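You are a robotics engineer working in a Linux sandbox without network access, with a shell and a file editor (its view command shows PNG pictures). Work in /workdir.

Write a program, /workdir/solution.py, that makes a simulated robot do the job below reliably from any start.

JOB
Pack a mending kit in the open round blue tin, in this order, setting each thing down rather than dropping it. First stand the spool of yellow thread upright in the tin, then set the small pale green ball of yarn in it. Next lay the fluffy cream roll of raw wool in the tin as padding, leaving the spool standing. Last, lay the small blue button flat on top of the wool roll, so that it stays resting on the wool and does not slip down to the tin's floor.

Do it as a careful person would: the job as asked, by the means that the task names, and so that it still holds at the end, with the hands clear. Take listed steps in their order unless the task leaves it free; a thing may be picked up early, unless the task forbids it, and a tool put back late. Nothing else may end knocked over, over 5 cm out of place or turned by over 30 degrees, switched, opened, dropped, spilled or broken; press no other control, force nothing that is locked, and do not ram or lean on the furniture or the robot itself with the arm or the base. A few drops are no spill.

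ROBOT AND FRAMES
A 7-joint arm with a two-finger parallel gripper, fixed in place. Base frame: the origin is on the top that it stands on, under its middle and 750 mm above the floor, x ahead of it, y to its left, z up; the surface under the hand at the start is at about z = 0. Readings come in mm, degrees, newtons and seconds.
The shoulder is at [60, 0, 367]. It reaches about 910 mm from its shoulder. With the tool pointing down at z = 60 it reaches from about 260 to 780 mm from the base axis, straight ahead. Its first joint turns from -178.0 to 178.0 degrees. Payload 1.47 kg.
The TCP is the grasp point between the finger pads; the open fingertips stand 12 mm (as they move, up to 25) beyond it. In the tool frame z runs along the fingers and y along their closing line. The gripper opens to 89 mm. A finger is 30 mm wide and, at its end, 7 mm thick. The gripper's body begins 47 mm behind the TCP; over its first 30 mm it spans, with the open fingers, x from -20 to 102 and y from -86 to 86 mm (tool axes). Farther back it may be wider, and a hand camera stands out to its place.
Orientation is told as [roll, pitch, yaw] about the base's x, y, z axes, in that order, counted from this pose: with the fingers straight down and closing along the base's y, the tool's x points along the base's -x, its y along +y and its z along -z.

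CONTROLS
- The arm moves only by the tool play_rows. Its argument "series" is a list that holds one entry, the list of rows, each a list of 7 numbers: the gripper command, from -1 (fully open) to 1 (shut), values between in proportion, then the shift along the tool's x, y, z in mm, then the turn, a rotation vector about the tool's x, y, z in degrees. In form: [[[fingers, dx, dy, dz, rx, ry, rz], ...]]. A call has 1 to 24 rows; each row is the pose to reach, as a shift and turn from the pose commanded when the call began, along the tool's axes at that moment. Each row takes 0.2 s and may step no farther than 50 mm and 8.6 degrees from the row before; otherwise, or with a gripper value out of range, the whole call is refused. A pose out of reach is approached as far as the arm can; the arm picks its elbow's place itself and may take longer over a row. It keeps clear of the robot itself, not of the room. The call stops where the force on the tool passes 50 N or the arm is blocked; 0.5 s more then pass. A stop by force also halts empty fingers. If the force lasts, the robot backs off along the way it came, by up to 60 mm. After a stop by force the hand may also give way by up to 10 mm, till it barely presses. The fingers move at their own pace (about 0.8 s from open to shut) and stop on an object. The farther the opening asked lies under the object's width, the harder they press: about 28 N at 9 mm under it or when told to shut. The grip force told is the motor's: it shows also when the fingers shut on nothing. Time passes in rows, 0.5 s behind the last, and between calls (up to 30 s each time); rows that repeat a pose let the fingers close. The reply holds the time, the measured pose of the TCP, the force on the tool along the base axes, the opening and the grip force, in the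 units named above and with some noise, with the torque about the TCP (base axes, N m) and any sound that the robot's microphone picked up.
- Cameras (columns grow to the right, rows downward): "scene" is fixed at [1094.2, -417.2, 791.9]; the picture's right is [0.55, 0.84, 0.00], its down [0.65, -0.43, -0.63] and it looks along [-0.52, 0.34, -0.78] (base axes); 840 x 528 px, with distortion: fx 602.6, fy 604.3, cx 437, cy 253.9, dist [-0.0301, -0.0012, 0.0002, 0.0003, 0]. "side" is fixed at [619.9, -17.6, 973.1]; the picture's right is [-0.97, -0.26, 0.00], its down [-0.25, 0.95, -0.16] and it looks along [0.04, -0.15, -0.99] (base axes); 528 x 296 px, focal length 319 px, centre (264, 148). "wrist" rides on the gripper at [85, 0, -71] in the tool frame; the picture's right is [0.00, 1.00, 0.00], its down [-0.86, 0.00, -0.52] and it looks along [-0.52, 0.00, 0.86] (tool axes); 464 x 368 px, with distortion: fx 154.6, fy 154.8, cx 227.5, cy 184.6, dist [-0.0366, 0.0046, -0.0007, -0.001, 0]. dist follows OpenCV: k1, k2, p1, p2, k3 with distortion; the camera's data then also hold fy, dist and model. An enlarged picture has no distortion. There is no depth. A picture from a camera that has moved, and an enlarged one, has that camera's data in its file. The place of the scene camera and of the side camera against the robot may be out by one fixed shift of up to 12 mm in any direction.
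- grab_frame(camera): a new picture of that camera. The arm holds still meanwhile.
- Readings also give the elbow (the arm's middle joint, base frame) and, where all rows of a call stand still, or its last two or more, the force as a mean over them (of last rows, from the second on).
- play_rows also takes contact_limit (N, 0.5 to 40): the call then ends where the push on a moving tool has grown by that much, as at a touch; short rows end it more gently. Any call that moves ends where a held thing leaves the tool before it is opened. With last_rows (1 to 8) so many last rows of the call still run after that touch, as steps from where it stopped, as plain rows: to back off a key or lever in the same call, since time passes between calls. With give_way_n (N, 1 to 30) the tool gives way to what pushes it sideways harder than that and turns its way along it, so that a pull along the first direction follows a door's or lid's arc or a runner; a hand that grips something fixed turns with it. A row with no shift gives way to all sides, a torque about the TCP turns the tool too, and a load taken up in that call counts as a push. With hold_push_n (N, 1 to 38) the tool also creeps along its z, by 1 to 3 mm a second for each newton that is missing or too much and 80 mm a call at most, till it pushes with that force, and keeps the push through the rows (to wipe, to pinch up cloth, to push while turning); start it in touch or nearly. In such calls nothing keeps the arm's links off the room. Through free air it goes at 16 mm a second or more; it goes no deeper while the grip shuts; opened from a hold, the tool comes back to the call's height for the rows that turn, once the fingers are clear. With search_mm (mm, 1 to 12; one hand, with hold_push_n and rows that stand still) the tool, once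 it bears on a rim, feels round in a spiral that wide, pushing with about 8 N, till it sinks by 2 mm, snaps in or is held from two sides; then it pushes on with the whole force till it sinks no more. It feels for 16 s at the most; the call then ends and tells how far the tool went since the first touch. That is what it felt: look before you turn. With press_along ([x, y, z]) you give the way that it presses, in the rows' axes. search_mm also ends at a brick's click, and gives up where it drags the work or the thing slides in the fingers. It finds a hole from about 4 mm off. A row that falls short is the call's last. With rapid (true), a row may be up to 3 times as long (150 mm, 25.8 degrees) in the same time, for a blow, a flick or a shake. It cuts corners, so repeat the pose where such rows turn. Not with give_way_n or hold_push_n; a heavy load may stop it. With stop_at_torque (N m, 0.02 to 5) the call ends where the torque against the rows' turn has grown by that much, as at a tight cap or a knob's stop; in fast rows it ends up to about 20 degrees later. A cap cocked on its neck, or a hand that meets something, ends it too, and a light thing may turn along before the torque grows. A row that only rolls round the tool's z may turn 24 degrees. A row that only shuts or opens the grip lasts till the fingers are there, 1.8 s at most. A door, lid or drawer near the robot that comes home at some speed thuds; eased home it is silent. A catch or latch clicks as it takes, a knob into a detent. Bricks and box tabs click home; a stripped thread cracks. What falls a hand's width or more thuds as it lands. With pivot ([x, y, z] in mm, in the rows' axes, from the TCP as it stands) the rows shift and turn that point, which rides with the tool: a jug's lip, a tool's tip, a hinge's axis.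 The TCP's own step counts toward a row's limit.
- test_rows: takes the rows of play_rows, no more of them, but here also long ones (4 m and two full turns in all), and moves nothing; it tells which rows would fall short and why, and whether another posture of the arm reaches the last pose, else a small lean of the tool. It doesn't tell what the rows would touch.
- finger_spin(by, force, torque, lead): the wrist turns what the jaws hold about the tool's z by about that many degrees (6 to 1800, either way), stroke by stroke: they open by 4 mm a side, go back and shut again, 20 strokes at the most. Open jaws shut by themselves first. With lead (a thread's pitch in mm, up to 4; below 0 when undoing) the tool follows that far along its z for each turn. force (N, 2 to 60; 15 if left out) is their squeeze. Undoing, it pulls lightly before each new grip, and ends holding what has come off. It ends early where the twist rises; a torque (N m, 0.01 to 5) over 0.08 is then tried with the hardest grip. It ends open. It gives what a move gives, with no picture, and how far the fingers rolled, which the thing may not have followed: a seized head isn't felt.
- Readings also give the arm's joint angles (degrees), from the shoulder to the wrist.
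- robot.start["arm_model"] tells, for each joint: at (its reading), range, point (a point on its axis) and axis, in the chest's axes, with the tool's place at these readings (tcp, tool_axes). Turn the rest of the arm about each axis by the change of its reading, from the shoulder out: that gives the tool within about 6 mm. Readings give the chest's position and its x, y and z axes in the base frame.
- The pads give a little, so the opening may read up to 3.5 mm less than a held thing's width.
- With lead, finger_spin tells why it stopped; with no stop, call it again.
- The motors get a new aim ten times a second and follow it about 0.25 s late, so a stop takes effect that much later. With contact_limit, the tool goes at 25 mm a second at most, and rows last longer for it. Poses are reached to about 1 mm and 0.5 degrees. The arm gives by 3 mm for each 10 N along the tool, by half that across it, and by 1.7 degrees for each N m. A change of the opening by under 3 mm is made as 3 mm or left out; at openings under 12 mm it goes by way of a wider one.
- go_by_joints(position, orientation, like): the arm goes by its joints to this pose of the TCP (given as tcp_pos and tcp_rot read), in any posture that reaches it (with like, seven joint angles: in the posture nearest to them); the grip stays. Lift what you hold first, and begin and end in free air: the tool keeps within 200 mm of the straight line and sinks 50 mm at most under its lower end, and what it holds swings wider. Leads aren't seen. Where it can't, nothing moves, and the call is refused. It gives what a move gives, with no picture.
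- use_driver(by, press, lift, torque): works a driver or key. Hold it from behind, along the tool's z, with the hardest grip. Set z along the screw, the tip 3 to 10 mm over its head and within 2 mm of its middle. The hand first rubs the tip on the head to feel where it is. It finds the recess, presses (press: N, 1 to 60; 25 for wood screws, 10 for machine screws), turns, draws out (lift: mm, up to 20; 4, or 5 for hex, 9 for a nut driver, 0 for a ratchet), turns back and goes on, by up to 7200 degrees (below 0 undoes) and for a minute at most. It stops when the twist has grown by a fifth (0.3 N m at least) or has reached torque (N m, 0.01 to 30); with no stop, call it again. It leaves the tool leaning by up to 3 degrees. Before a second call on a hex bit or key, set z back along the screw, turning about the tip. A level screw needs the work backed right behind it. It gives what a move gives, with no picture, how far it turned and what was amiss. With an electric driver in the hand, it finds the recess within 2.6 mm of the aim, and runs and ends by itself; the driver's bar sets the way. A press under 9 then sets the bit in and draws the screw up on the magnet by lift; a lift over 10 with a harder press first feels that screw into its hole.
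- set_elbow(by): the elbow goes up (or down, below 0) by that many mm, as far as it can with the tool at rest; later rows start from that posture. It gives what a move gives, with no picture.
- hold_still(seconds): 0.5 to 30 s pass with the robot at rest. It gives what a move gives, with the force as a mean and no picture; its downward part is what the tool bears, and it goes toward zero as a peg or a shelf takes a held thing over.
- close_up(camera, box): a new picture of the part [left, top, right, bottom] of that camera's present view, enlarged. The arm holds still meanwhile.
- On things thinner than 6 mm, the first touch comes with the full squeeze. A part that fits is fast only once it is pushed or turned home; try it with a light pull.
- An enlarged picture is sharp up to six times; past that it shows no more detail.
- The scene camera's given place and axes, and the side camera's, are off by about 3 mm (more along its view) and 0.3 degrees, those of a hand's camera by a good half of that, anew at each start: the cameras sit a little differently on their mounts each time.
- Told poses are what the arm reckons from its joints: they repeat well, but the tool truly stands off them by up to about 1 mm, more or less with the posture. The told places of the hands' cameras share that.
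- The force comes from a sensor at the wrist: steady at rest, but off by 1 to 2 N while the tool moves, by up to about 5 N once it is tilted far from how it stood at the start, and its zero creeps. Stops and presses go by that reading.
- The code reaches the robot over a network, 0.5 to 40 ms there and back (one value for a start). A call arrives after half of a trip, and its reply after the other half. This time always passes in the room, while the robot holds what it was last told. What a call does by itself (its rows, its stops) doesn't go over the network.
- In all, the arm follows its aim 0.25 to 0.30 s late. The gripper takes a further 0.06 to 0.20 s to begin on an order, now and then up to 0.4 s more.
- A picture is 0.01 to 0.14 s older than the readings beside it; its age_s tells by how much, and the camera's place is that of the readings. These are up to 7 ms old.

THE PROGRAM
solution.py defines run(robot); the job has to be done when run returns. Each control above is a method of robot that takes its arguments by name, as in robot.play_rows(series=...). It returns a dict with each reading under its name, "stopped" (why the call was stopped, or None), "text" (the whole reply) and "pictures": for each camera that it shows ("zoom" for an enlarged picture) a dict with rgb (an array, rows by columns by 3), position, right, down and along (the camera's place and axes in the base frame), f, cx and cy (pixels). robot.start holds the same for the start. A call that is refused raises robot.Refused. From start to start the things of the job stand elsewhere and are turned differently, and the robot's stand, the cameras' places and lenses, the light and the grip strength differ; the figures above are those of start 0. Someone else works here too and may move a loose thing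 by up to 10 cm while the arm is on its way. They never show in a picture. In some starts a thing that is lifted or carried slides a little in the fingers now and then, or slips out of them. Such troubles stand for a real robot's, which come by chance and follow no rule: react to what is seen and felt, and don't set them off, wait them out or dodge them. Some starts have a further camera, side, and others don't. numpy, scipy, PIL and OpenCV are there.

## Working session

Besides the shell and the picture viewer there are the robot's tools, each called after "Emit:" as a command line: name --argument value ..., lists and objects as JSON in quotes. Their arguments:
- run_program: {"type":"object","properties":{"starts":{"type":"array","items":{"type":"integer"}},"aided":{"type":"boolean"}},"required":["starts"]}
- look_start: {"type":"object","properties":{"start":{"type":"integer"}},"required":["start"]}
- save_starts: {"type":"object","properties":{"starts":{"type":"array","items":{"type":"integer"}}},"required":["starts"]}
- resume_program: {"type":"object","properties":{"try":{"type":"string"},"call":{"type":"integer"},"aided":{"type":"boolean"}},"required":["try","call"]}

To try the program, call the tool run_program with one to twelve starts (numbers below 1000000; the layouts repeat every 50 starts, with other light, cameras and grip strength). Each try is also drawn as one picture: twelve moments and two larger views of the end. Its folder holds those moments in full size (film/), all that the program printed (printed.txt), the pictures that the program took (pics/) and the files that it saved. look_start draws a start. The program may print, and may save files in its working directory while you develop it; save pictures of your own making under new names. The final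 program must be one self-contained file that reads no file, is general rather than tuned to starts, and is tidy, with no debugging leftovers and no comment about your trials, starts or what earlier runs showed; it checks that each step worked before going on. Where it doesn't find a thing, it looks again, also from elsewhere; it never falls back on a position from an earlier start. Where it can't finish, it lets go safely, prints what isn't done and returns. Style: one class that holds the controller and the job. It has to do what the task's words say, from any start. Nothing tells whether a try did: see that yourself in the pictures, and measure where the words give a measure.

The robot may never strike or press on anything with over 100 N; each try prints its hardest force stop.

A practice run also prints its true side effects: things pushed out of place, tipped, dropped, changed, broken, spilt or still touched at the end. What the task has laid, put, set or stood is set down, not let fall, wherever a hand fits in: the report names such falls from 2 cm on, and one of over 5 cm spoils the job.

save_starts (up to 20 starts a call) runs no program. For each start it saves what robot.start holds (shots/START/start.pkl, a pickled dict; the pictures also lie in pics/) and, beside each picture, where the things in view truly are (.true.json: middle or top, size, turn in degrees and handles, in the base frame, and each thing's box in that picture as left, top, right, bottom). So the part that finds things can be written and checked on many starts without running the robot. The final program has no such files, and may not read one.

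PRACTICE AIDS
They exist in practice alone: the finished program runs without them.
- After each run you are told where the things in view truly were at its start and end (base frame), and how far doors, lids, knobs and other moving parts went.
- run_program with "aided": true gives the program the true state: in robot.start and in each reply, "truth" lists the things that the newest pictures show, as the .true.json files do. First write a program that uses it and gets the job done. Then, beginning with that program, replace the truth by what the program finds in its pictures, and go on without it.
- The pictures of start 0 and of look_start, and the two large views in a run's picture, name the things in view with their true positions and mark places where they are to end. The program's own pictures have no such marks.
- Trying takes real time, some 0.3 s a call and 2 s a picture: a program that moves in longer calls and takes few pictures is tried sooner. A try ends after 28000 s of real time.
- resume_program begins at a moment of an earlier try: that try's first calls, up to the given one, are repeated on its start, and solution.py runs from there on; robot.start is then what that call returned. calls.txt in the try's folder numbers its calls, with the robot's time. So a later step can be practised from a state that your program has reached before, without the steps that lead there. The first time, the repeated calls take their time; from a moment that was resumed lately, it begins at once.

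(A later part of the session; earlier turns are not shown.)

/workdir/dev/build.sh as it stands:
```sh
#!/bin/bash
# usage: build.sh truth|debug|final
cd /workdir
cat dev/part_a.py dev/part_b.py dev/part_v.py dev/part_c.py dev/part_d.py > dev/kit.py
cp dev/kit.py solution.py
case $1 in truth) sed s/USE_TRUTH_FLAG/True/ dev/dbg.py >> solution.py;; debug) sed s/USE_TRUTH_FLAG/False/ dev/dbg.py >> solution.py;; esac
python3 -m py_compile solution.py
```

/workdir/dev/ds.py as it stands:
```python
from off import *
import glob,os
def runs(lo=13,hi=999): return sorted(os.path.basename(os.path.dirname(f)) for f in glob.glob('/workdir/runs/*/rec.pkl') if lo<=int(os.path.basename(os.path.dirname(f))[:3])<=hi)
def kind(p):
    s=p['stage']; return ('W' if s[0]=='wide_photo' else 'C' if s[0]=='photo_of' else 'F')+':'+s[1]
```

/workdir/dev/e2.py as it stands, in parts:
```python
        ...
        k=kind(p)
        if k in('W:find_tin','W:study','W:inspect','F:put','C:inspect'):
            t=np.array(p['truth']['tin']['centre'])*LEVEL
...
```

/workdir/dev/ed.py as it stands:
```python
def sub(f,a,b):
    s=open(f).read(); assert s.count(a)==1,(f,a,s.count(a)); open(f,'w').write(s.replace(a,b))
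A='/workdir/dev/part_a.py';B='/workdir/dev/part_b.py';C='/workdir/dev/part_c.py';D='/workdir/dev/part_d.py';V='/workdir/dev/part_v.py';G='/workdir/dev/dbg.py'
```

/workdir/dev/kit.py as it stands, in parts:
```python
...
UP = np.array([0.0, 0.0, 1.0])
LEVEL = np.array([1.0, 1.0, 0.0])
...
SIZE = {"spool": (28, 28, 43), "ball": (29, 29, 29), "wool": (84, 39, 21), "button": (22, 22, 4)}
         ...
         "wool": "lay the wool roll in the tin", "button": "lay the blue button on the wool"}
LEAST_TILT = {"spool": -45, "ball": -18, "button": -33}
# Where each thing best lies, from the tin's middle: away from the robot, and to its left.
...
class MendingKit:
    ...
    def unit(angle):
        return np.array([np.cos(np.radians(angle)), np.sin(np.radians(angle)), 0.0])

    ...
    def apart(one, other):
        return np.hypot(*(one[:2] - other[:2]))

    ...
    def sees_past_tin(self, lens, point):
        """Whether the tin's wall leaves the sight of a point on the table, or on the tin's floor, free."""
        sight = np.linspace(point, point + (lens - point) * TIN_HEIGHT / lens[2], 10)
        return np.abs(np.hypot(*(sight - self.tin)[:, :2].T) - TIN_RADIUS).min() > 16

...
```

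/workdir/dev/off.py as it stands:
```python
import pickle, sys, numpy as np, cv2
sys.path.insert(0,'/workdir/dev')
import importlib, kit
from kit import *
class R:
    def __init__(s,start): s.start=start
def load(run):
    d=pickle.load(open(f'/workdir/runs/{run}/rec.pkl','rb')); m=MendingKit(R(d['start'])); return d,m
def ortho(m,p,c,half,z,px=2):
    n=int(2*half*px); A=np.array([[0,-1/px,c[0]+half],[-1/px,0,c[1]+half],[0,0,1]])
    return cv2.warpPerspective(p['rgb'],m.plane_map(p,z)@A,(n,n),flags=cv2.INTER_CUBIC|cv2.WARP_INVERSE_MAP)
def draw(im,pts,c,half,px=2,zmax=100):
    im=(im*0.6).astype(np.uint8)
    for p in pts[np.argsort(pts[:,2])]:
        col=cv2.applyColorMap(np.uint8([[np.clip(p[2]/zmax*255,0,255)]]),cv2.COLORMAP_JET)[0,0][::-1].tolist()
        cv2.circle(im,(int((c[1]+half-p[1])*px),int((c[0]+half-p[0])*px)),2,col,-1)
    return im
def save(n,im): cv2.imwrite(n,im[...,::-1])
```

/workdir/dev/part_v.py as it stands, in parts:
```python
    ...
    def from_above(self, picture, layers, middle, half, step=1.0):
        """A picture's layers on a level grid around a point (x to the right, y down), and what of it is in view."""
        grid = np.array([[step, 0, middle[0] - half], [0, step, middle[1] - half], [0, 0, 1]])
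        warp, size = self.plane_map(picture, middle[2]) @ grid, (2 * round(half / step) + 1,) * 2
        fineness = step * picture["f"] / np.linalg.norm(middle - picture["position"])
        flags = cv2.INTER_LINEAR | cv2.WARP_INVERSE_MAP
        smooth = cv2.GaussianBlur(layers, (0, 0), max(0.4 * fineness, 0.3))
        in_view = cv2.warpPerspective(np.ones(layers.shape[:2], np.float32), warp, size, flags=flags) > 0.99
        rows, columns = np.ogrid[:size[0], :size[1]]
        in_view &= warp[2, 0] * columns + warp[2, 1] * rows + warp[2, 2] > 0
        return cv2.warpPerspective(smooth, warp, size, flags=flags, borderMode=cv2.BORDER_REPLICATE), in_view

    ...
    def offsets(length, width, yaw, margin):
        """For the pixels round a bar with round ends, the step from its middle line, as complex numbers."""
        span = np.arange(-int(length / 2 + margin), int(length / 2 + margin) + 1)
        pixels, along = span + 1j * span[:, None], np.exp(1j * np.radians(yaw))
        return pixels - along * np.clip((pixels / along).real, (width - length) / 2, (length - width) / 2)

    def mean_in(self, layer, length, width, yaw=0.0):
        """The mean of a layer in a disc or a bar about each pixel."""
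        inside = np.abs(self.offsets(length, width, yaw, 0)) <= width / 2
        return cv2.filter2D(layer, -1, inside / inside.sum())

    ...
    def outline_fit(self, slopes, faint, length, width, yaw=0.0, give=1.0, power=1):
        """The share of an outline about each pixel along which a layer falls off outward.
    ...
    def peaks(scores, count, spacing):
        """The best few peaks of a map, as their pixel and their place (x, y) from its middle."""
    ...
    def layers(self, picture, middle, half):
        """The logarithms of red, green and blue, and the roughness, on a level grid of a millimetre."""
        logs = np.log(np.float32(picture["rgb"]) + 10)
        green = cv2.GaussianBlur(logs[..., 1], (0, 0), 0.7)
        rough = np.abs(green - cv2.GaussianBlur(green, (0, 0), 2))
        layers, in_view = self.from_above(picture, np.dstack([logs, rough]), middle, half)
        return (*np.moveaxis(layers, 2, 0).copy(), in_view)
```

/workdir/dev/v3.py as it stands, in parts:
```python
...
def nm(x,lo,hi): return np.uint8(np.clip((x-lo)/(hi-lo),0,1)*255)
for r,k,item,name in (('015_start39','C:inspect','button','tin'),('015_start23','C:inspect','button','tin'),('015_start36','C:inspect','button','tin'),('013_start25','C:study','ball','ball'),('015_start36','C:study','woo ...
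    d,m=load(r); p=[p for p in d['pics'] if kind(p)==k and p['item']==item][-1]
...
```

View /workdir/dev/m1.png

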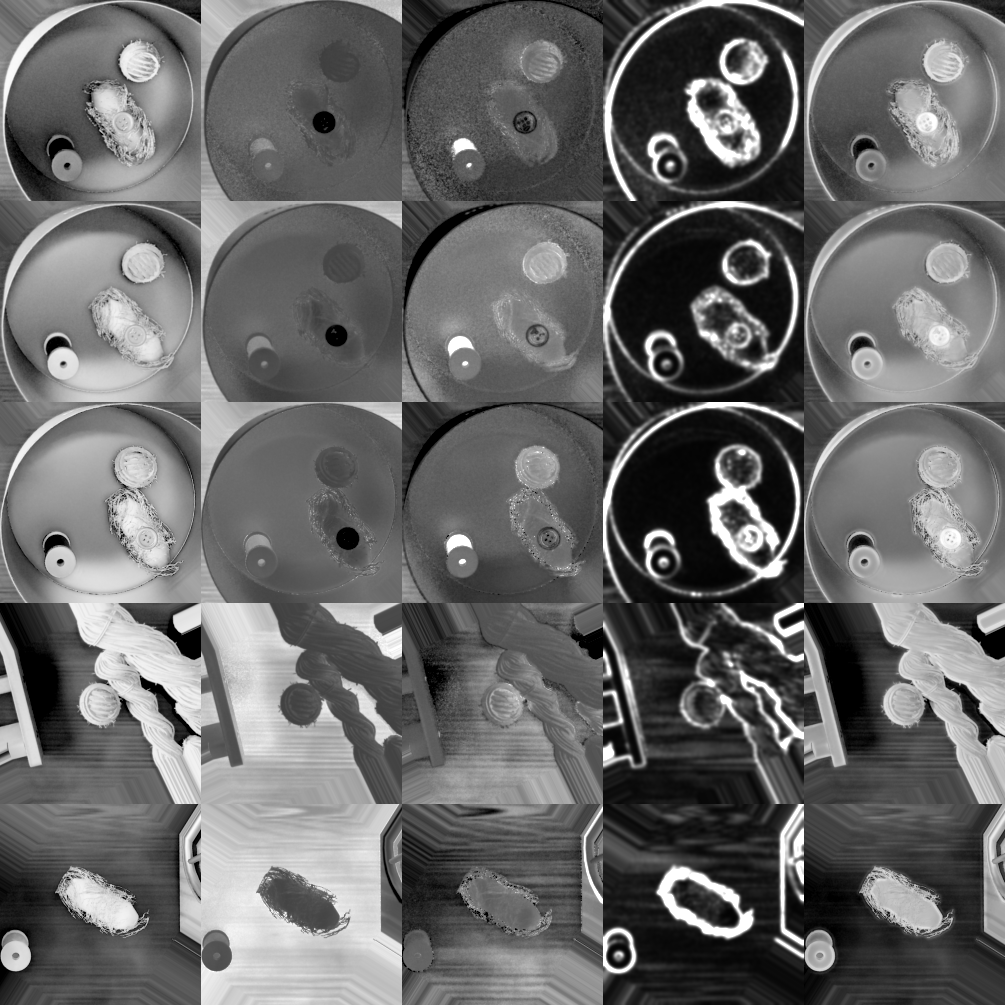

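```bash
cd /workdir/dev && cat >> part_v.py <<'EOF'

    @staticmethod
    def ramp(value, poor, good):
        return np.clip((value - poor) / (good - poor), 0, 1)

    def hole(self, layer):
        """How much darker the middle of a spool-sized disc is than the rest of it."""
        return self.mean_in(layer, 20, 20) - self.mean_in(layer, 4, 4)

    def match_spool(self, red, green, blue, rough):
        disc = self.outline_fit(self.slopes(green, 0.7) ** 2 + self.slopes(blue, 0.7) ** 2, 0.04, 28, 28, give=0.7, power=2)
        self.dbg = dict(disc=disc, hole=self.hole(blue), a=self.mean_in(red - green, 20, 20))
        return [disc * self.ramp(self.hole(blue), -0.1, 0.15)]

    def match_ball(self, red, green, blue, rough):
        outline = self.outline_fit(self.slopes(4 * green - 3 * red, 1.3), 0.04, 30, 30, give=1.2)
        self.dbg = dict(out=outline, hole=self.hole(blue), a=self.mean_in(red - green, 22, 22), gr=self.mean_in(2*green-red-blue, 22, 22), T=self.mean_in(rough,18,18), G=self.mean_in(green,22,22))
        return [outline * self.ramp(self.hole(blue), 0.45, 0.2)]

    def match_wool(self, red, green, blue, rough):
        slopes = self.slopes(blue + green - red + 8 * np.minimum(rough, 0.08), 2.5)
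        r=[self.outline_fit(slopes, 0.03, 86, 42, yaw, give=2.5) for yaw in range(0, 180, 10)]
        self.dbg = dict(a=self.mean_in(red - green, 30, 30), gr=self.mean_in(2*green-red-blue, 30, 30), T=self.mean_in(rough,40,40), G=self.mean_in(green,30,30))
        return r

    def match_button(self, red, green, blue, rough):
        outline = self.outline_fit(self.slopes(blue - red, 0.8), 0.08, 22, 22, give=0.8)
        self.dbg = dict(out=outline, q=self.mean_in(blue - red, 20, 20))
        return [outline * self.ramp(self.mean_in(blue - red, 20, 20), -0.3, 0.2)]

    def sightings(self, name, picture, near, reach, count=1):
        """The places within reach of a point that look most like a thing, best first."""
        middle = near + OUTLINE_HEIGHT[name] * UP
        *layers, in_view = self.layers(picture, middle, reach + 55)
        fits = np.array(getattr(self, "match_" + name)(*layers))
        scores = fits.max(axis=0) * in_view * (np.abs(self.offsets(0, 0, 0, reach + 55)) <= reach)
        found = []
        for pixel, place in self.peaks(scores, count, 25):
            turns = fits[(slice(None), *pixel)]
            best = turns.argmax()
            before, after = turns[best - 1], turns[(best + 1) % len(turns)]
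            yaw = 180 / len(turns) * (best + (after - before) / (2 * (2 * turns[best] - before - after) + 1e-9))
            found.append(dict(at=near + place, yaw=yaw, lying=False, score=scores[pixel], dbg={k:v[pixel] for k,v in self.dbg.items()}))
        return found
EOF
python3 - <<'EOF'
from ed import *
sub(A,'LEAST_TILT =','OUTLINE_HEIGHT = {"spool": 42.0, "ball": 14.5, "wool": 10.5, "button": 3.0}\nLEAST_TILT =')
EOF
./build.sh truth; cat > e3.py <<'EOF'
from ds import *
import collections,sys,time
name=sys.argv[1]; S=collections.defaultdict(list); F=collections.defaultdict(list); bad=[]
def proj(p,x):
    d=x-p['position']; z=d@p['along']; return np.array([p['cx']+p['f']*(d@p['right'])/z,p['cy']+p['f']*(d@p['down'])/z])
for r in runs(*map(int,sys.argv[2:])):
    d,m=load(r)
    for p in d['pics']:
        k=kind(p)
        if p['held']==name or name not in p['truth']: continue
        T=p['truth'][name]; c=np.array(T['centre'],float); z=c[2]-SIZE[name][2]/2; z=0 if z<2 else 4 if z<8 else 25
        t=c*LEVEL+z*UP; m.tin=np.array(p['truth']['tin']['centre'])*LEVEL; intin=z>0
        if k=='W:find_tin': near,reach=m.tin,400
        elif k=='C:inspect' and intin: near,reach=m.tin+z*UP,90
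        elif k=='C:study' and p['item']==name: near,reach=t,80
        elif k=='C:pick' and p['item']==name: near,reach=t,30
        elif k=='C:follow_wool' and name=='wool': near,reach=t,70
        elif k=='W:study' and p['item']==name: near,reach=t,250
        else: continue
        u=proj(p,c)
        if not(15<u[0]<449 and 15<u[1]<359) or not m.sees_past_tin(p['position'],t+(10*UP if intin else 0)) and not intin: continue
        f=m.sightings(name,p,near,reach,4); hit=[x for x in f if m.apart(x['at'],t)<10]
        if hit:
            x=hit[0]; e=x['at']-t; ye=(x['yaw']-T.get('yaw',0)+90)%180-90 if name=='wool' else 0
            if name=='wool': e=np.array([e@m.unit(T['yaw']),e@m.unit(T['yaw']+90)])
            S[k].append([x['score'],np.hypot(*e[:2]),abs(e[1]) if name=='wool' else 0,abs(ye),[id(y) for y in f].index(id(x)),*x['dbg'].values()]); keys=list(x['dbg'])
        else: bad.append((r,p['idx'],k))
        o=[x for x in f if m.apart(x['at'],t)>=10]
        if o: F[k].append([o[0]['score'],*o[0]['dbg'].values()])
np.set_printoptions(precision=2,suppress=True,linewidth=200)
print(name,'score err across yaw rank',keys)
for k,v in S.items():
    v=np.array(v); f=np.array(F[k]); print(k,len(v),'min',v.min(0),'\n     med',np.median(v,0),'max',v.max(0),'\n     false top',f[f[:,0].argmax()],'med',np.median(f[:,0]).round(2))
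print('missed',bad)
EOF
(python3 e3.py spool > o1.txt; python3 e3.py button >> o1.txt) & (python3 e3.py ball > o2.txt; python3 e3.py wool >> o2.txt); wait; cat o1.txt o2.txt
```

```text
spool score err across yaw rank ['disc', 'hole', 'a']
W:find_tin 22 min [0.91 0.71 0.   0.   0.   0.91 0.16 0.01] 
     med [0.94 3.66 0.   0.   1.   0.94 0.35 0.04] max [0.96 6.22 0.   0.   2.   0.96 0.58 0.08] 
     false top [0.98 0.98 1.04 0.14] med 0.96
W:study 44 min [0.92 0.12 0.   0.   0.   0.92 0.76 0.03] 
     med [0.96 2.24 0.   0.   1.5  0.96 1.46 0.06] max [0.98 3.33 0.   0.   2.   0.98 1.97 0.1 ] 
     false top [0.99 0.99 1.46 0.11] med 0.97
C:study 40 min [0.94 0.23 0.   0.   0.   0.94 1.56 0.03] 
     med [0.96 2.13 0.   0.   0.   0.96 1.97 0.07] max [0.97 3.46 0.   0.   2.   0.97 2.32 0.11] 
     false top [0.97 0.97 1.64 0.02] med 0.4
C:pick 28 min [0.62 0.15 0.   0.   0.   0.62 0.16 0.  ] 
     med [0.96 1.77 0.   0.   0.   0.96 1.94 0.07] max [0.99 3.93 0.   0.   0.   0.99 2.26 0.1 ] 
     false top [0.36 0.36 0.25 0.39] med 0.22
C:inspect 78 min [0.83 0.26 0.   0.   0.   0.83 1.28 0.07] 
     med [0.94 1.33 0.   0.   0.   0.94 1.55 0.16] max [0.97 3.55 0.   0.   0.   0.97 1.81 0.21] 
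     false top [0.61 0.61 0.16 0.05] med 0.3
missed [('013_start25', 7, 'C:pick')]
button score err across yaw rank ['out', 'q']
W:find_tin 17 min [0.77 0.33 0.   0.   0.   0.77 0.36] 
     med [0.8  2.49 0.   0.   0.   0.8  0.67] max [0.82 5.43 0.   0.   0.   0.82 1.14] 
     false top [0.41 0.41 0.41] med 0.39
W:study 36 min [0.78 0.15 0.   0.   0.   0.78 0.47] 
     med [0.84 1.69 0.   0.   0.   0.84 0.94] max [0.85 2.95 0.   0.   0.   0.85 1.28] 
     false top [0.43 0.44 0.19] med 0.35
C:study 34 min [0.82 0.04 0.   0.   0.   0.82 0.61] 
     med [0.88 1.42 0.   0.   0.   0.88 1.14] max [0.88 3.11 0.   0.   0.   0.88 1.42] 
     false top [0.32 0.32 0.4 ] med 0.04
C:inspect 17 min [0.75 0.18 0.   0.   0.   0.75 0.9 ] 
     med [0.79 1.83 0.   0.   0.   0.79 1.13] max [0.81 3.81 0.   0.   0.   0.81 1.33] 
     false top [0.24 0.25 0.18] med 0.08
C:pick 16 min [0.77 0.41 0.   0.   0.   0.77 0.24] 
     med [0.84 1.9  0.   0.   0.   0.84 1.03] max [0.86 4.77 0.   0.   0.   0.86 1.44] 
     false top [ 0.03  0.25 -0.25] med 0.0
missed []
ball score err across yaw rank ['out', 'hole', 'a', 'gr', 'T', 'G']
C:study 20 min [ 0.5   5.26  0.    0.    2.    0.5  -0.21 -0.01  0.1   0.02  5.26] 
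     med [ 0.52  7.66  0.    0.    2.    0.52 -0.14  0.03  0.15  0.05  5.34] max [ 0.54  8.98  0.    0.    2.    0.54 -0.07  0.07  0.26  0.1   5.49] 
     false top [ 0.62  0.62 -0.01  0.07  0.12  0.04  5.4 ] med 0.61
C:pick 17 min [ 0.5   4.46  0.    0.    0.    0.5  -0.17 -0.03  0.09  0.04  5.19] 
     med [0.57 7.51 0.   0.   0.   0.57 0.04 0.   0.13 0.06 5.38] max [0.63 9.83 0.   0.   0.   0.63 0.19 0.05 0.29 0.08 5.44] 
     false top [ 0.59  0.59  0.13 -0.03  0.14  0.05  5.31] med 0.31
C:inspect 56 min [ 0.42  4.02  0.    0.    0.    0.42 -0.18  0.    0.12  0.02  5.11] 
     med [ 0.52  6.98  0.    0.    1.    0.52 -0.06  0.04  0.22  0.04  5.27] max [0.6  9.51 0.   0.   3.   0.6  0.11 0.1  0.32 0.1  5.47] 
     false top [ 0.66  0.66  0.04 -0.38  0.04  0.14  4.74] med 0.56
W:study 9 min [ 0.55  6.06  0.    0.    1.    0.55 -0.13 -0.01  0.07  0.02  5.3 ] 
     med [ 0.56  8.22  0.    0.    3.    0.56 -0.08  0.02  0.11  0.04  5.4 ] max [ 0.58  9.1   0.    0.    3.    0.58 -0.02  0.06  0.24  0.05  5.49] 
     false top [ 0.69  0.69 -0.23  0.14  0.04  0.05  5.12] med 0.6
missed [('013_start0', 0, 'W:find_tin'), ('013_start0', 39, 'W:study'), ('013_start13', 0, 'W:find_tin'), ('013_start13', 11, 'W:study'), ('013_start15', 0, 'W:find_tin'), ('013_start15', 11, 'W:study'), ('013_start15', 17, 'C:pick'), ('013_start20', 0, 'W:find_tin'), ('013_start20', 11, 'W:study'), ('013_start25', 0, 'W:find_tin'), ('013_start4', 0, 'W:find_tin'), ('013_start4', 19, 'W:study'), ('013_start6', 0, 'W:find_tin'), ('013_start6', 17, 'C:pick'), ('013_start8', 0, 'W:find_tin'), ('013_start8', 11, 'W:study'), ('013_start8', 17, 'C:pick'), ('014_start0', 0, 'W:find_tin'), ('014_start13', 0, 'W:find_tin'), ('014_start27', 0, 'W:find_tin'), ('014_start33', 0, 'W:find_tin'), ('014_start33', 17,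 'C:pick'), ('014_start36', 0, 'W:find_tin'), ('014_start36', 19, 'W:study'), ('014_start6', 0, 'W:find_tin'), ('014_start6', 11, 'W:study'), ('015_start0', 0, 'W:find_tin'), ('015_start0', 11, 'W:study'), ('015_start10', 0, 'W:find_tin'), ('015_start10', 11, 'W:study'), ('015_start14', 0, 'W:find_tin'), ('015_start23', 0, 'W:find_tin'), ('015_start31', 0, 'W:find_tin'), ('015_start36', 0, 'W:find_tin'), ('015_start36', 11, 'W:study'), ('015_start37', 0, 'W:find_tin'), ('015_start37', 47, 'C:inspect'), ('015_start39', 0, 'W:find_tin'), ('015_start39', 11, 'W:study'), ('015_start39', 12, 'C:study')]
wool score err across yaw rank ['a', 'gr', 'T', 'G']
W:study 28 min [0.69 2.26 0.08 0.22 0.   0.03 0.03 0.02 5.05] 
     med [0.76 6.03 1.12 2.83 0.   0.06 0.06 0.03 5.32] max [0.79 8.3  2.47 5.3  0.   0.13 0.15 0.06 5.48] 
     false top [0.63 0.12 0.38 0.05 5.16] med 0.49
C:study 28 min [0.71 3.62 0.12 0.03 0.   0.02 0.03 0.02 5.16] 
     med [0.77 6.12 1.23 3.55 0.   0.06 0.05 0.04 5.33] max [0.8  8.11 2.23 5.35 0.   0.1  0.15 0.06 5.54] 
     false top [0.48 0.03 0.06 0.04 5.34] med 0.42
W:find_tin 18 min [0.64 2.29 0.07 0.97 0.   0.02 0.02 0.02 4.8 ] 
     med [0.73 6.03 1.37 4.26 0.   0.07 0.05 0.03 5.33] max [0.77 9.85 4.77 8.2  0.   0.12 0.14 0.06 5.46] 
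     false top [0.76 0.03 0.04 0.03 5.4 ] med 0.6
C:pick 20 min [0.65 3.37 0.19 0.01 0.   0.03 0.01 0.04 4.76] 
     med [0.76 7.11 1.03 2.06 0.   0.09 0.07 0.07 5.13] max [0.8  9.68 2.92 3.21 0.   0.18 0.16 0.09 5.39] 
     false top [0.77 0.08 0.02 0.05 5.19] med 0.43
C:inspect 24 min [ 0.34  5.86  0.05  0.22  0.   -0.29 -0.06  0.03  4.5 ] 
     med [0.55 8.35 1.67 1.87 0.   0.08 0.05 0.07 5.01] max [ 0.63  9.76  6.09 12.83  3.    0.18  0.16  0.1   5.43] 
     false top [0.59 0.07 0.07 0.11 5.09] med 0.46
C:follow_wool 1 min [0.45 5.53 2.68 2.94 0.   0.08 0.04 0.07 5.19] 
     med [0.45 5.53 2.68 2.94 0.   0.08 0.04 0.07 5.19] max [0.45 5.53 2.68 2.94 0.   0.08 0.04 0.07 5.19] 
     false top [ 0.55 -0.02  0.03  0.    5.58] med 0.48
missed [('013_start0', 0, 'W:find_tin'), ('013_start15', 30, 'C:inspect'), ('013_start15', 39, 'C:follow_wool'), ('013_start15', 41, 'C:inspect'), ('013_start20', 58, 'C:inspect'), ('013_start20', 67, 'C:follow_wool'), ('013_start25', 47, 'C:follow_wool'), ('013_start4', 47, 'C:follow_wool'), ('013_start4', 49, 'C:follow_wool'), ('013_start4', 51, 'C:inspect'), ('013_start6', 27, 'C:pick'), ('013_start8', 30, 'C:inspect'), ('013_start8', 39, 'C:follow_wool'), ('013_start8', 41, 'C:inspect'), ('014_start0', 0, 'W:find_tin'), ('014_start13', 56, 'C:inspect'), ('014_start27', 0, 'W:find_tin'), ('014_start27', 30, 'C:inspect'), ('014_start27', 47, 'C:follow_wool'), ('014_start27', 49, 'C:inspect'), ('014_start33', 39, 'C:follow_wool'), ('014_start6', 27, 'C:pick'), ('014_start6', 39, 'C:follow_wool'), ('015_start0', 0, 'W:find_tin'), ('015_start0', 30, 'C:inspect'), ('015_start0', 39, 'C:follow_wool'), ('015_start10', 27, 'C:pick'), ('015_start10', 39, 'C:follow_wool'), ('015_start14', 27, 'C:pick'), ('015_start14', 47, 'C:follow_wool'), ('015_start14',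 49, 'C:inspect'), ('015_start23', 39, 'C:follow_wool'), ('015_start31', 39, 'C:follow_wool'), ('015_start36', 39, 'C:follow_wool'), ('015_start36', 41, 'C:inspect'), ('015_start37', 45, 'C:follow_wool'), ('015_start39', 39, 'C:follow_wool')]
```

```bash
cd /workdir/dev && cat > v4.py <<'EOF'
from ds import *
acc={}
for r in runs():
    d,m=load(r)
    for p in d['pics']:
        k=kind(p)
        for name in ('ball','wool'):
            if (k=='C:study' and p['item']==name) or (k=='C:inspect' and p['item']=='wool'):
                T=p['truth'][name]; im=ortho(m,p,np.array(T['centre'],float),70,T['centre'][2],3)
                M=cv2.getRotationMatrix2D((210,210),-T.get('yaw',0) if name=='wool' else 0,1)
                acc.setdefault((name,k),[]).append(cv2.warpAffine(im,M,(420,420)).astype(float))
ims=[]
for k,v in sorted(acc.items()):
    im=np.uint8(np.mean(v,0)).copy()
    for a in range(-60,61,10): cv2.line(im,(210+3*a,205),(210+3*a,215),(0,0,255),1); cv2.line(im,(205,210+3*a),(215,210+3*a),(0,0,255),1)
    ims.append(im)
save('m1.png',np.hstack(ims))
EOF
python3 v4.py
```

```text
(no output)
```

View /workdir/dev/m1.png

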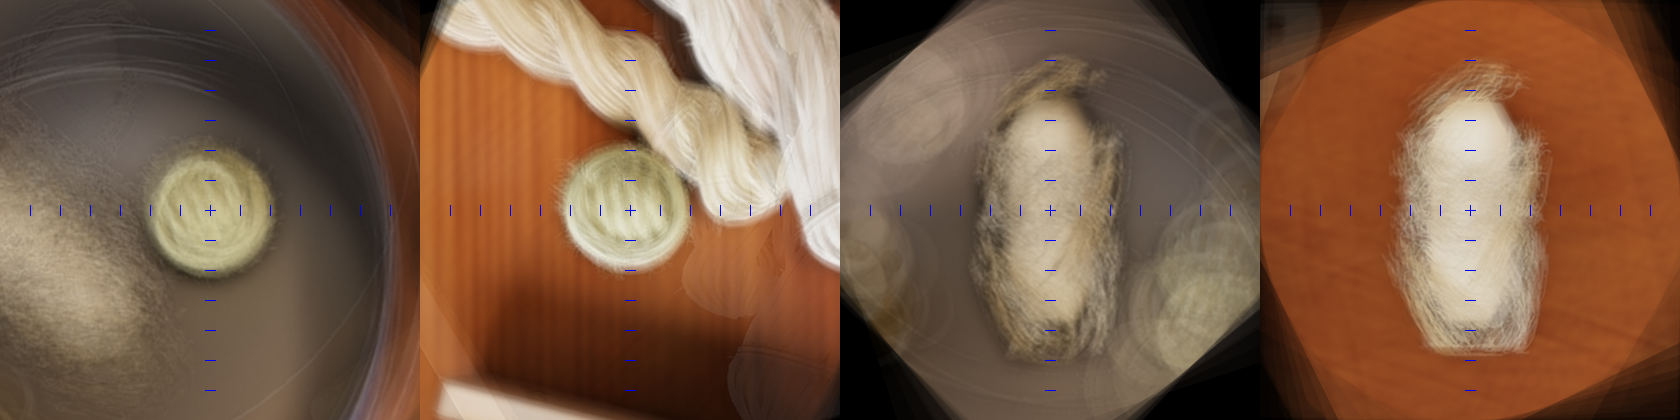

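```bash
cd /workdir && ls dev runs 2>/dev/null | head -100 && cat dev/build.sh && cat dev/part_a.py
```

```text
dev:
base.py
build.sh
core.py
dbg.py
ds.py
e1.py
e2.py
e3.py
ed.py
exp1.py
exp2.py
geo.py
kit.py
lg.sh
m1.png
m2.png
mont.py
o1.txt
o2.txt
off.py
part_a.py
part_b.py
part_c.py
part_d.py
part_v.py
showv.py
st1.py
st2.py
st3.py
summ.py
t1.py
t2.py
t3.py
t4.py
v1.py
v2.py
v3.py
v4.py

runs:
003_start0
004_start0
005_start10
005_start6
006_start10
007_start9
008_start9
009_start9
010_start0
010_start36
011_start0
011_start1
011_start14
011_start28
012_start1
013_start0
013_start13
013_start15
013_start20
013_start25
013_start4
013_start6
013_start8
014_start0
014_start13
014_start27
014_start33
014_start36
014_start6
015_start0
015_start10
015_start14
015_start23
015_start31
015_start36
015_start37
015_start39
#!/bin/bash
# usage: build.sh truth|debug|final
cd /workdir
cat dev/part_a.py dev/part_b.py dev/part_v.py dev/part_c.py dev/part_d.py > dev/kit.py
cp dev/kit.py solution.py
case $1 in truth) sed s/USE_TRUTH_FLAG/True/ dev/dbg.py >> solution.py;; debug) sed s/USE_TRUTH_FLAG/False/ dev/dbg.py >> solution.py;; esac
python3 -m py_compile solution.py
"""Pack a mending kit into the blue tin: spool, yarn ball, wool roll, and a button on the wool.

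Lengths are in mm and angles in degrees, in the base frame. Things are found in the hand camera's
pictures, and what stands around them is measured by stereo. Each grip and each way down is the one
that keeps a model of the hand clearest of it. Things are set down by touch and checked by sight.
"""
import contextlib
import itertools

import cv2
import numpy as np
from scipy.spatial.transform import Rotation

UP = np.array([0.0, 0.0, 1.0])
LEVEL = np.array([1.0, 1.0, 0.0])

# The robot: the tool's axes with the fingers down, and the lens in those axes.
DOWN_AXES = np.diag([-1.0, 1.0, -1.0])
LENS, LENS_TILT = np.array([85.0, 0.0, -71.0]), 31.2
SHOULDER = np.array([60.0, 0.0, 367.0])
ARM_LENGTH, WRIST_BACK, WRIST_SIDE = 648.0, 246.8, 76.0
FULL_GAP = 88.8
SAFE_HEIGHT, VIEW_HEIGHT, SEARCH_HEIGHT = 250.0, 350.0, 420.0

# The things: (length, width, height), and the finger gaps at which each one is held.
TIN_RADIUS, TIN_HEIGHT, TIN_FLOOR = 97.0, 85.0, 4.0
SIZE = {"spool": (28, 28, 43), "ball": (29, 29, 29), "wool": (84, 39, 21), "button": (22, 22, 4)}
HELD_GAP = {"spool": (20, 32), "ball": (18, 33), "wool": (29, 52), "button": (16, 25)}
STEPS = {"spool": "stand the yellow spool in the tin", "ball": "set the green yarn ball in the tin",
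         "wool": "lay the wool roll in the tin", "button": "lay the blue button on the wool"}
OUTLINE_HEIGHT = {"spool": 42.0, "ball": 14.5, "wool": 10.5, "button": 3.0}
LEAST_TILT = {"spool": -45, "ball": -18, "button": -33}
# Where each thing best lies, from the tin's middle: away from the robot, and to its left.
BEST_SPOT = {"spool": (5, 64), "ball": (0, -56), "wool": (25, 0)}


class MendingKit:
    """The arm's controller, its eyes and the packing job."""

    def __init__(self, robot):
        self.robot = robot
        self.state = robot.start
        self.grip = -1.0
        self.tin = None
        self.seen = {}
        self.packed = {}
        self.clutter = np.empty((0, 3))
        self.held = None
        self.way = None

    # ------------------------------------------------------------------ geometry

    @staticmethod
    def unit(angle):
        return np.array([np.cos(np.radians(angle)), np.sin(np.radians(angle)), 0.0])

    @staticmethod
    def heading(vector):
        return np.degrees(np.arctan2(vector[1], vector[0]))

    @staticmethod
    def apart(one, other):
        return np.hypot(*(one[:2] - other[:2]))

    @staticmethod
    def wrapped(angle):
        return (angle + 180) % 360 - 180

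    def outward(self, point):
        return self.heading(point - SHOULDER)

    @staticmethod
    def leaned(yaw, lean):
        """Tool axes with the camera on the side `yaw` and the fingers leaning toward the vector `lean`."""
        level = Rotation.from_euler("z", yaw + 180, degrees=True)
        return (Rotation.from_rotvec([lean[1], -lean[0], 0], degrees=True) * level).as_matrix() @ DOWN_AXES

    def tilted(self, yaw, tilt, sideways=0.0):
        """Tool axes tilted about the closing line; a positive tilt lifts the camera."""
        return self.leaned(yaw, tilt * self.unit(yaw) + sideways * self.unit(yaw + 90))

    def yaw_and_lean(self, axes):
        lean = self.unit(self.heading(axes[:, 2])) * np.degrees(np.arccos(np.clip(-axes[2, 2], -1, 1)))
        return self.heading(Rotation.from_rotvec([-lean[1], lean[0], 0], degrees=True).apply(axes[:, 0])), lean

    @staticmethod
    def wrist(point, axes):
        back = point - WRIST_BACK * axes[:, 2]
        out = back - SHOULDER
        out -= (out @ axes[:, 2]) * axes[:, 2]
        return back - WRIST_SIDE * out / np.linalg.norm(out)

    def spare_reach(self, point, axes):
        """How much farther the arm could stretch at this pose; below zero where it is out of reach."""
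        span = np.linalg.norm(self.wrist(point, axes) - SHOULDER)
        return min(ARM_LENGTH - span, span - 200)

    # ------------------------------------------------------------------ motion

    def pose(self):
        turn = Rotation.from_euler("xyz", self.state["tcp_rot"], degrees=True)
        return np.array(self.state["tcp_pos"], float), turn.as_matrix() @ DOWN_AXES

    def play(self, path, **options):
        """Run through up to 24 poses; False if the call was stopped or fell short."""
        start, axes = self.pose()
        rows = [[self.grip, *axes.T @ (point - start), *Rotation.from_matrix(axes.T @ turned).as_rotvec(degrees=True)]
                for point, turned in path]
        self.state = self.robot.play_rows(series=[np.array(rows).tolist()], **options)
        return not self.state["stopped"] and "out of reach" not in self.state["text"]

    def route(self, begin, end, step):
        """Poses on a straight line, rolling the way that the last joint has room for."""
        (start, now), (target, axes) = begin, end
        (yaw, lean), (end_yaw, end_lean) = self.yaw_and_lean(now), self.yaw_and_lean(axes)
        roll = self.state["joint angles"][6] + self.wrapped(self.outward(target) - self.outward(start))
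        turn = self.wrapped(end_yaw - yaw)
        turn = min((turn - 360, turn, turn + 360), key=lambda t: abs(roll - t) + 0.2 * abs(t))
        count = int(max(np.linalg.norm(target - start) / step, (abs(turn) + np.linalg.norm(end_lean - lean)) / 7)) + 1
        return [(start + s * (target - start), self.leaned(yaw + s * turn, lean + s * (end_lean - lean)))
                for s in np.linspace(0, 1, count + 1)[1:]]

    def move(self, target, axes=None, step=40.0, rest=0, **options):
        """Go straight to a pose and stay for `rest` rows; False if stopped."""
        path = self.route(self.pose(), (target, self.pose()[1] if axes is None else axes), step)
        path += path[-1:] * rest
        return all(self.play(path[k:k + 24], **options) for k in range(0, len(path), 24))

    @staticmethod
    def on_way(way, height):
        """The point of a way in at some height."""
        return np.array([np.interp(height, way["corners"][:, 2], values) for values in way["corners"].T])

    def follow(self, height, step=20.0, rest=0, **options):
        """Go up or down the present way in to some height; False if stopped."""
        now = self.pose()[0][2]
        low, high = sorted((now, height))
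        corners = [c for c in self.way["corners"] if low + 2 < c[2] < high - 2][::1 if height > now else -1]
        return (all(self.move(corner, self.way["axes"], step, **options) for corner in corners)
                and self.move(self.on_way(self.way, height), self.way["axes"], step, rest, **options))

    def rise(self):
        """Bring the hand above everything on the table, leaving the way it came in."""
        if self.way:
            self.follow(SAFE_HEIGHT)
            self.way = None
        point = self.pose()[0]
        if point[2] < SAFE_HEIGHT - 15:
            self.move(point * LEVEL + SAFE_HEIGHT * UP)

    def unwind(self):
        """Undo a twisted posture, which would cost the arm its reach, where the upper arm stands upright."""
        if abs(self.state["joint angles"][2]) > 55:
            out = self.outward(self.pose()[0])
            self.move(SHOULDER * LEVEL + 440 * self.unit(out) + 290 * UP, self.tilted(out, 0))
            self.state = self.robot.set_elbow(by=300)
            with contextlib.suppress(self.robot.Refused):
                self.state = self.robot.go_by_joints(position=self.state["tcp_pos"], orientation=self.state["tcp_rot"],
                                                     like=[out, 0, 0, 125, 0, 55, 0])

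    def set_gap(self, gap):
        self.grip = float(np.clip(1 - 2 * gap / FULL_GAP, -1, 1))

    def fingers(self, gap):
        self.set_gap(gap)
        self.play([self.pose()] * 3)

    def touch_down(self, point, axes, beyond):
        """Sink to where a touch is expected, and up to `beyond` farther; the height of the touch, or None."""
        last = np.inf
        while not self.move(point - beyond * UP, axes, step=0.8, contact_limit=2.0):
            height = self.pose()[0][2]
            if height < point[2] + 2 or height > last - 1:
                return height
            last = height
        return None

    # ------------------------------------------------------------------ room for the hand

    @staticmethod
    def tip(gap):
        """How far the fingertips stand beyond the TCP."""
        return np.sqrt(55.0 ** 2 - (gap / 2 - 8.9) ** 2) - 30

    def hand(self, gap):
        """Rounded boxes (middle, half size, radius, in tool axes) that cover the hand's half at y > 0."""
        side, tip = gap / 2, self.tip(gap)
        hinge, knuckle = np.array([side + 11, tip - 46]), np.array([44.5 + 0.44 * gap, -41 - 0.27 * gap])
        finger = [[0, side + 3.5, tip - 19, 15, 3.5, 19, 0], [0, side + 9.5, tip - 27, 8, 3.5, 19, 0],
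                  [0, side + 6, tip - 56, 8, 5, 10, 6], [0, knuckle[0] - 8, knuckle[1] - 14, 2, 5, 14, 5]]
        link = [[0, *(hinge + share * (knuckle - hinge)), 2, 2, 2, 5] for share in (0.25, 0.5, 0.75)]
        body = [[0, 0, -70, 16, 41, 14, 10], [0, 0, -115, 17, 33, 25, 18], [0, 0, -205, 0, 0, 45, 44],
                [-43, 0, -105, 12, 19, 25, 0]]
        camera = [[91, 0, -81, 5, 4, 5, 11]] + [[x, 0, z, 0, 0, 0, 11] for x, z in ((72, -95), (55, -107), (40, -118))]
        return np.array(finger + link + body + camera, np.float32)

    def clearance(self, point, axes, parts, cloud):
        """The least distance, up to 20, from the hand's parts and the wrist to the cloud's points."""
        if not len(cloud) or cloud[:, 2].max() < point[2] - 60:
            return 20.0
        local = ((cloud - point) @ axes).astype(np.float32).T
        local[1] = np.abs(local[1])
        near = local[:, (local[0] > -85) & (local[0] < 128) & (local[1] < 105) & (local[2] < 85)]
        least = min(20.0, np.linalg.norm(cloud - self.wrist(point, axes), axis=1).min() - 55)
        if near.size:
            out = np.abs(near[None] - parts[:, :3, None]) - parts[:, 3:6, None]
            gaps = np.sqrt((np.maximum(out, 0) ** 2).sum(1)) + np.minimum(out.max(1), 0) - parts[:, 6:]
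            least = min(least, gaps.min())
        return float(least)

    def crowding(self, points, axes, parts, clouds, budget=np.inf):
        """A cost for coming near the low and the tall obstacles, counted up to a budget, and the least clearance."""
        low = tall = 20.0
        for point in points:
            low = min(low, self.clearance(point, axes, parts, clouds[0]))
            tall = min(tall, self.clearance(point, axes, parts, clouds[1]))
            cost = max(0, 9 - low) ** 2 / 6 + max(0, 16 - tall) ** 2 / 8
            if cost > budget:
                break
        return cost, min(low, tall)

    def circle(self, centre, radius, levels):
        angles = np.arange(0, 360, 200 / radius)
        return np.array([centre * LEVEL + radius * self.unit(a) + z * UP for a in angles for z in levels])

    def outline(self, name, thing):
        """Points on a known thing's surface."""
        length, width, height = SIZE[name]
        if name == "spool" and thing["lying"]:
            length, height = height, length
        centres = [thing["at"] + s * self.unit(thing["yaw"]) for s in np.arange(width - length, length - width + 1, 15) / 2]
        return np.vstack([self.circle(c, width / 2, thing["at"][2] + height * np.array([0.3, 0.65, 1])) for c in centres])

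    def obstacles(self, without=()):
        """The low and the tall points that the hand has to keep off."""
        wall = self.circle(self.tin, TIN_RADIUS, np.linspace(5, TIN_HEIGHT, 9))
        inside = [self.outline(name, thing) for name, thing in self.packed.items() if name not in without]
        outside = self.clutter[np.hypot(*(self.clutter - self.tin)[:, :2].T) > TIN_RADIUS + 7]
        return np.vstack([wall, outside[outside[:, 2] < 60], *inside]), outside[outside[:, 2] >= 60]

    def ways(self, point, axes):
        """Ways out from a pose (up, aside or back, and up again), as their cost and their corners."""
        yaw = self.yaw_and_lean(axes)[0]
        legs = [(40, -axes[:, 2]), (14, -axes[:, 2])] + [(40, self.unit(yaw + a) + 0.3 * UP) for a in (180, 135, 225, 90, 270)]
        for length in (0, 35, 70, 120):
            for lift, direction in legs if length else legs[:1]:
                turn = point + lift * UP
                corner = turn + length * direction
                corners = np.array([point, turn, corner, corner * LEVEL + max(SAFE_HEIGHT, corner[2]) * UP])
                if min(self.spare_reach(c, axes) for c in corners) > 1:
                    yield self.apart(corner, point) / 100 + (40 - lift) / 50, corners

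    def best_way(self, options, clouds, keep=40):
        """Of the options (cost, point, axes, parts, load), the cheapest one, with a way in to it."""
        ranked = []
        for option in sorted(options, key=lambda o: o["cost"]):
            if len(ranked) >= keep and option["cost"] > ranked[keep - 1]["total"]:
                break
            spare = self.spare_reach(option["point"], option["axes"])
            if spare > 1:
                cost, least = self.crowding([option["point"]], option["axes"], option["parts"], clouds)
                ranked.append(dict(option, total=option["cost"] + cost + max(0, 10 - spare) ** 2 / 15, least=least))
                ranked.sort(key=lambda o: o["total"])
        best = dict(total=np.inf)
        for option in ranked[:keep]:
            parts = np.vstack([option["parts"], option["load"]])
            for detour, corners in self.ways(option["point"], option["axes"]):
                budget = 2 * (best["total"] - option["total"] - detour)
                if budget > 0:
                    points = np.vstack([np.linspace(a, b, int(np.linalg.norm(b - a) / 14) + 1, endpoint=False)
                                        for a, b in zip(corners[1:], corners[2:])])
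                    cost, least = self.crowding(points, option["axes"], parts, clouds, budget)
                    if cost < budget:
                        best = dict(option, total=option["total"] + detour + cost / 2, corners=corners,
                                    least=min(least, option["least"]))
        return best if "corners" in best else None
```

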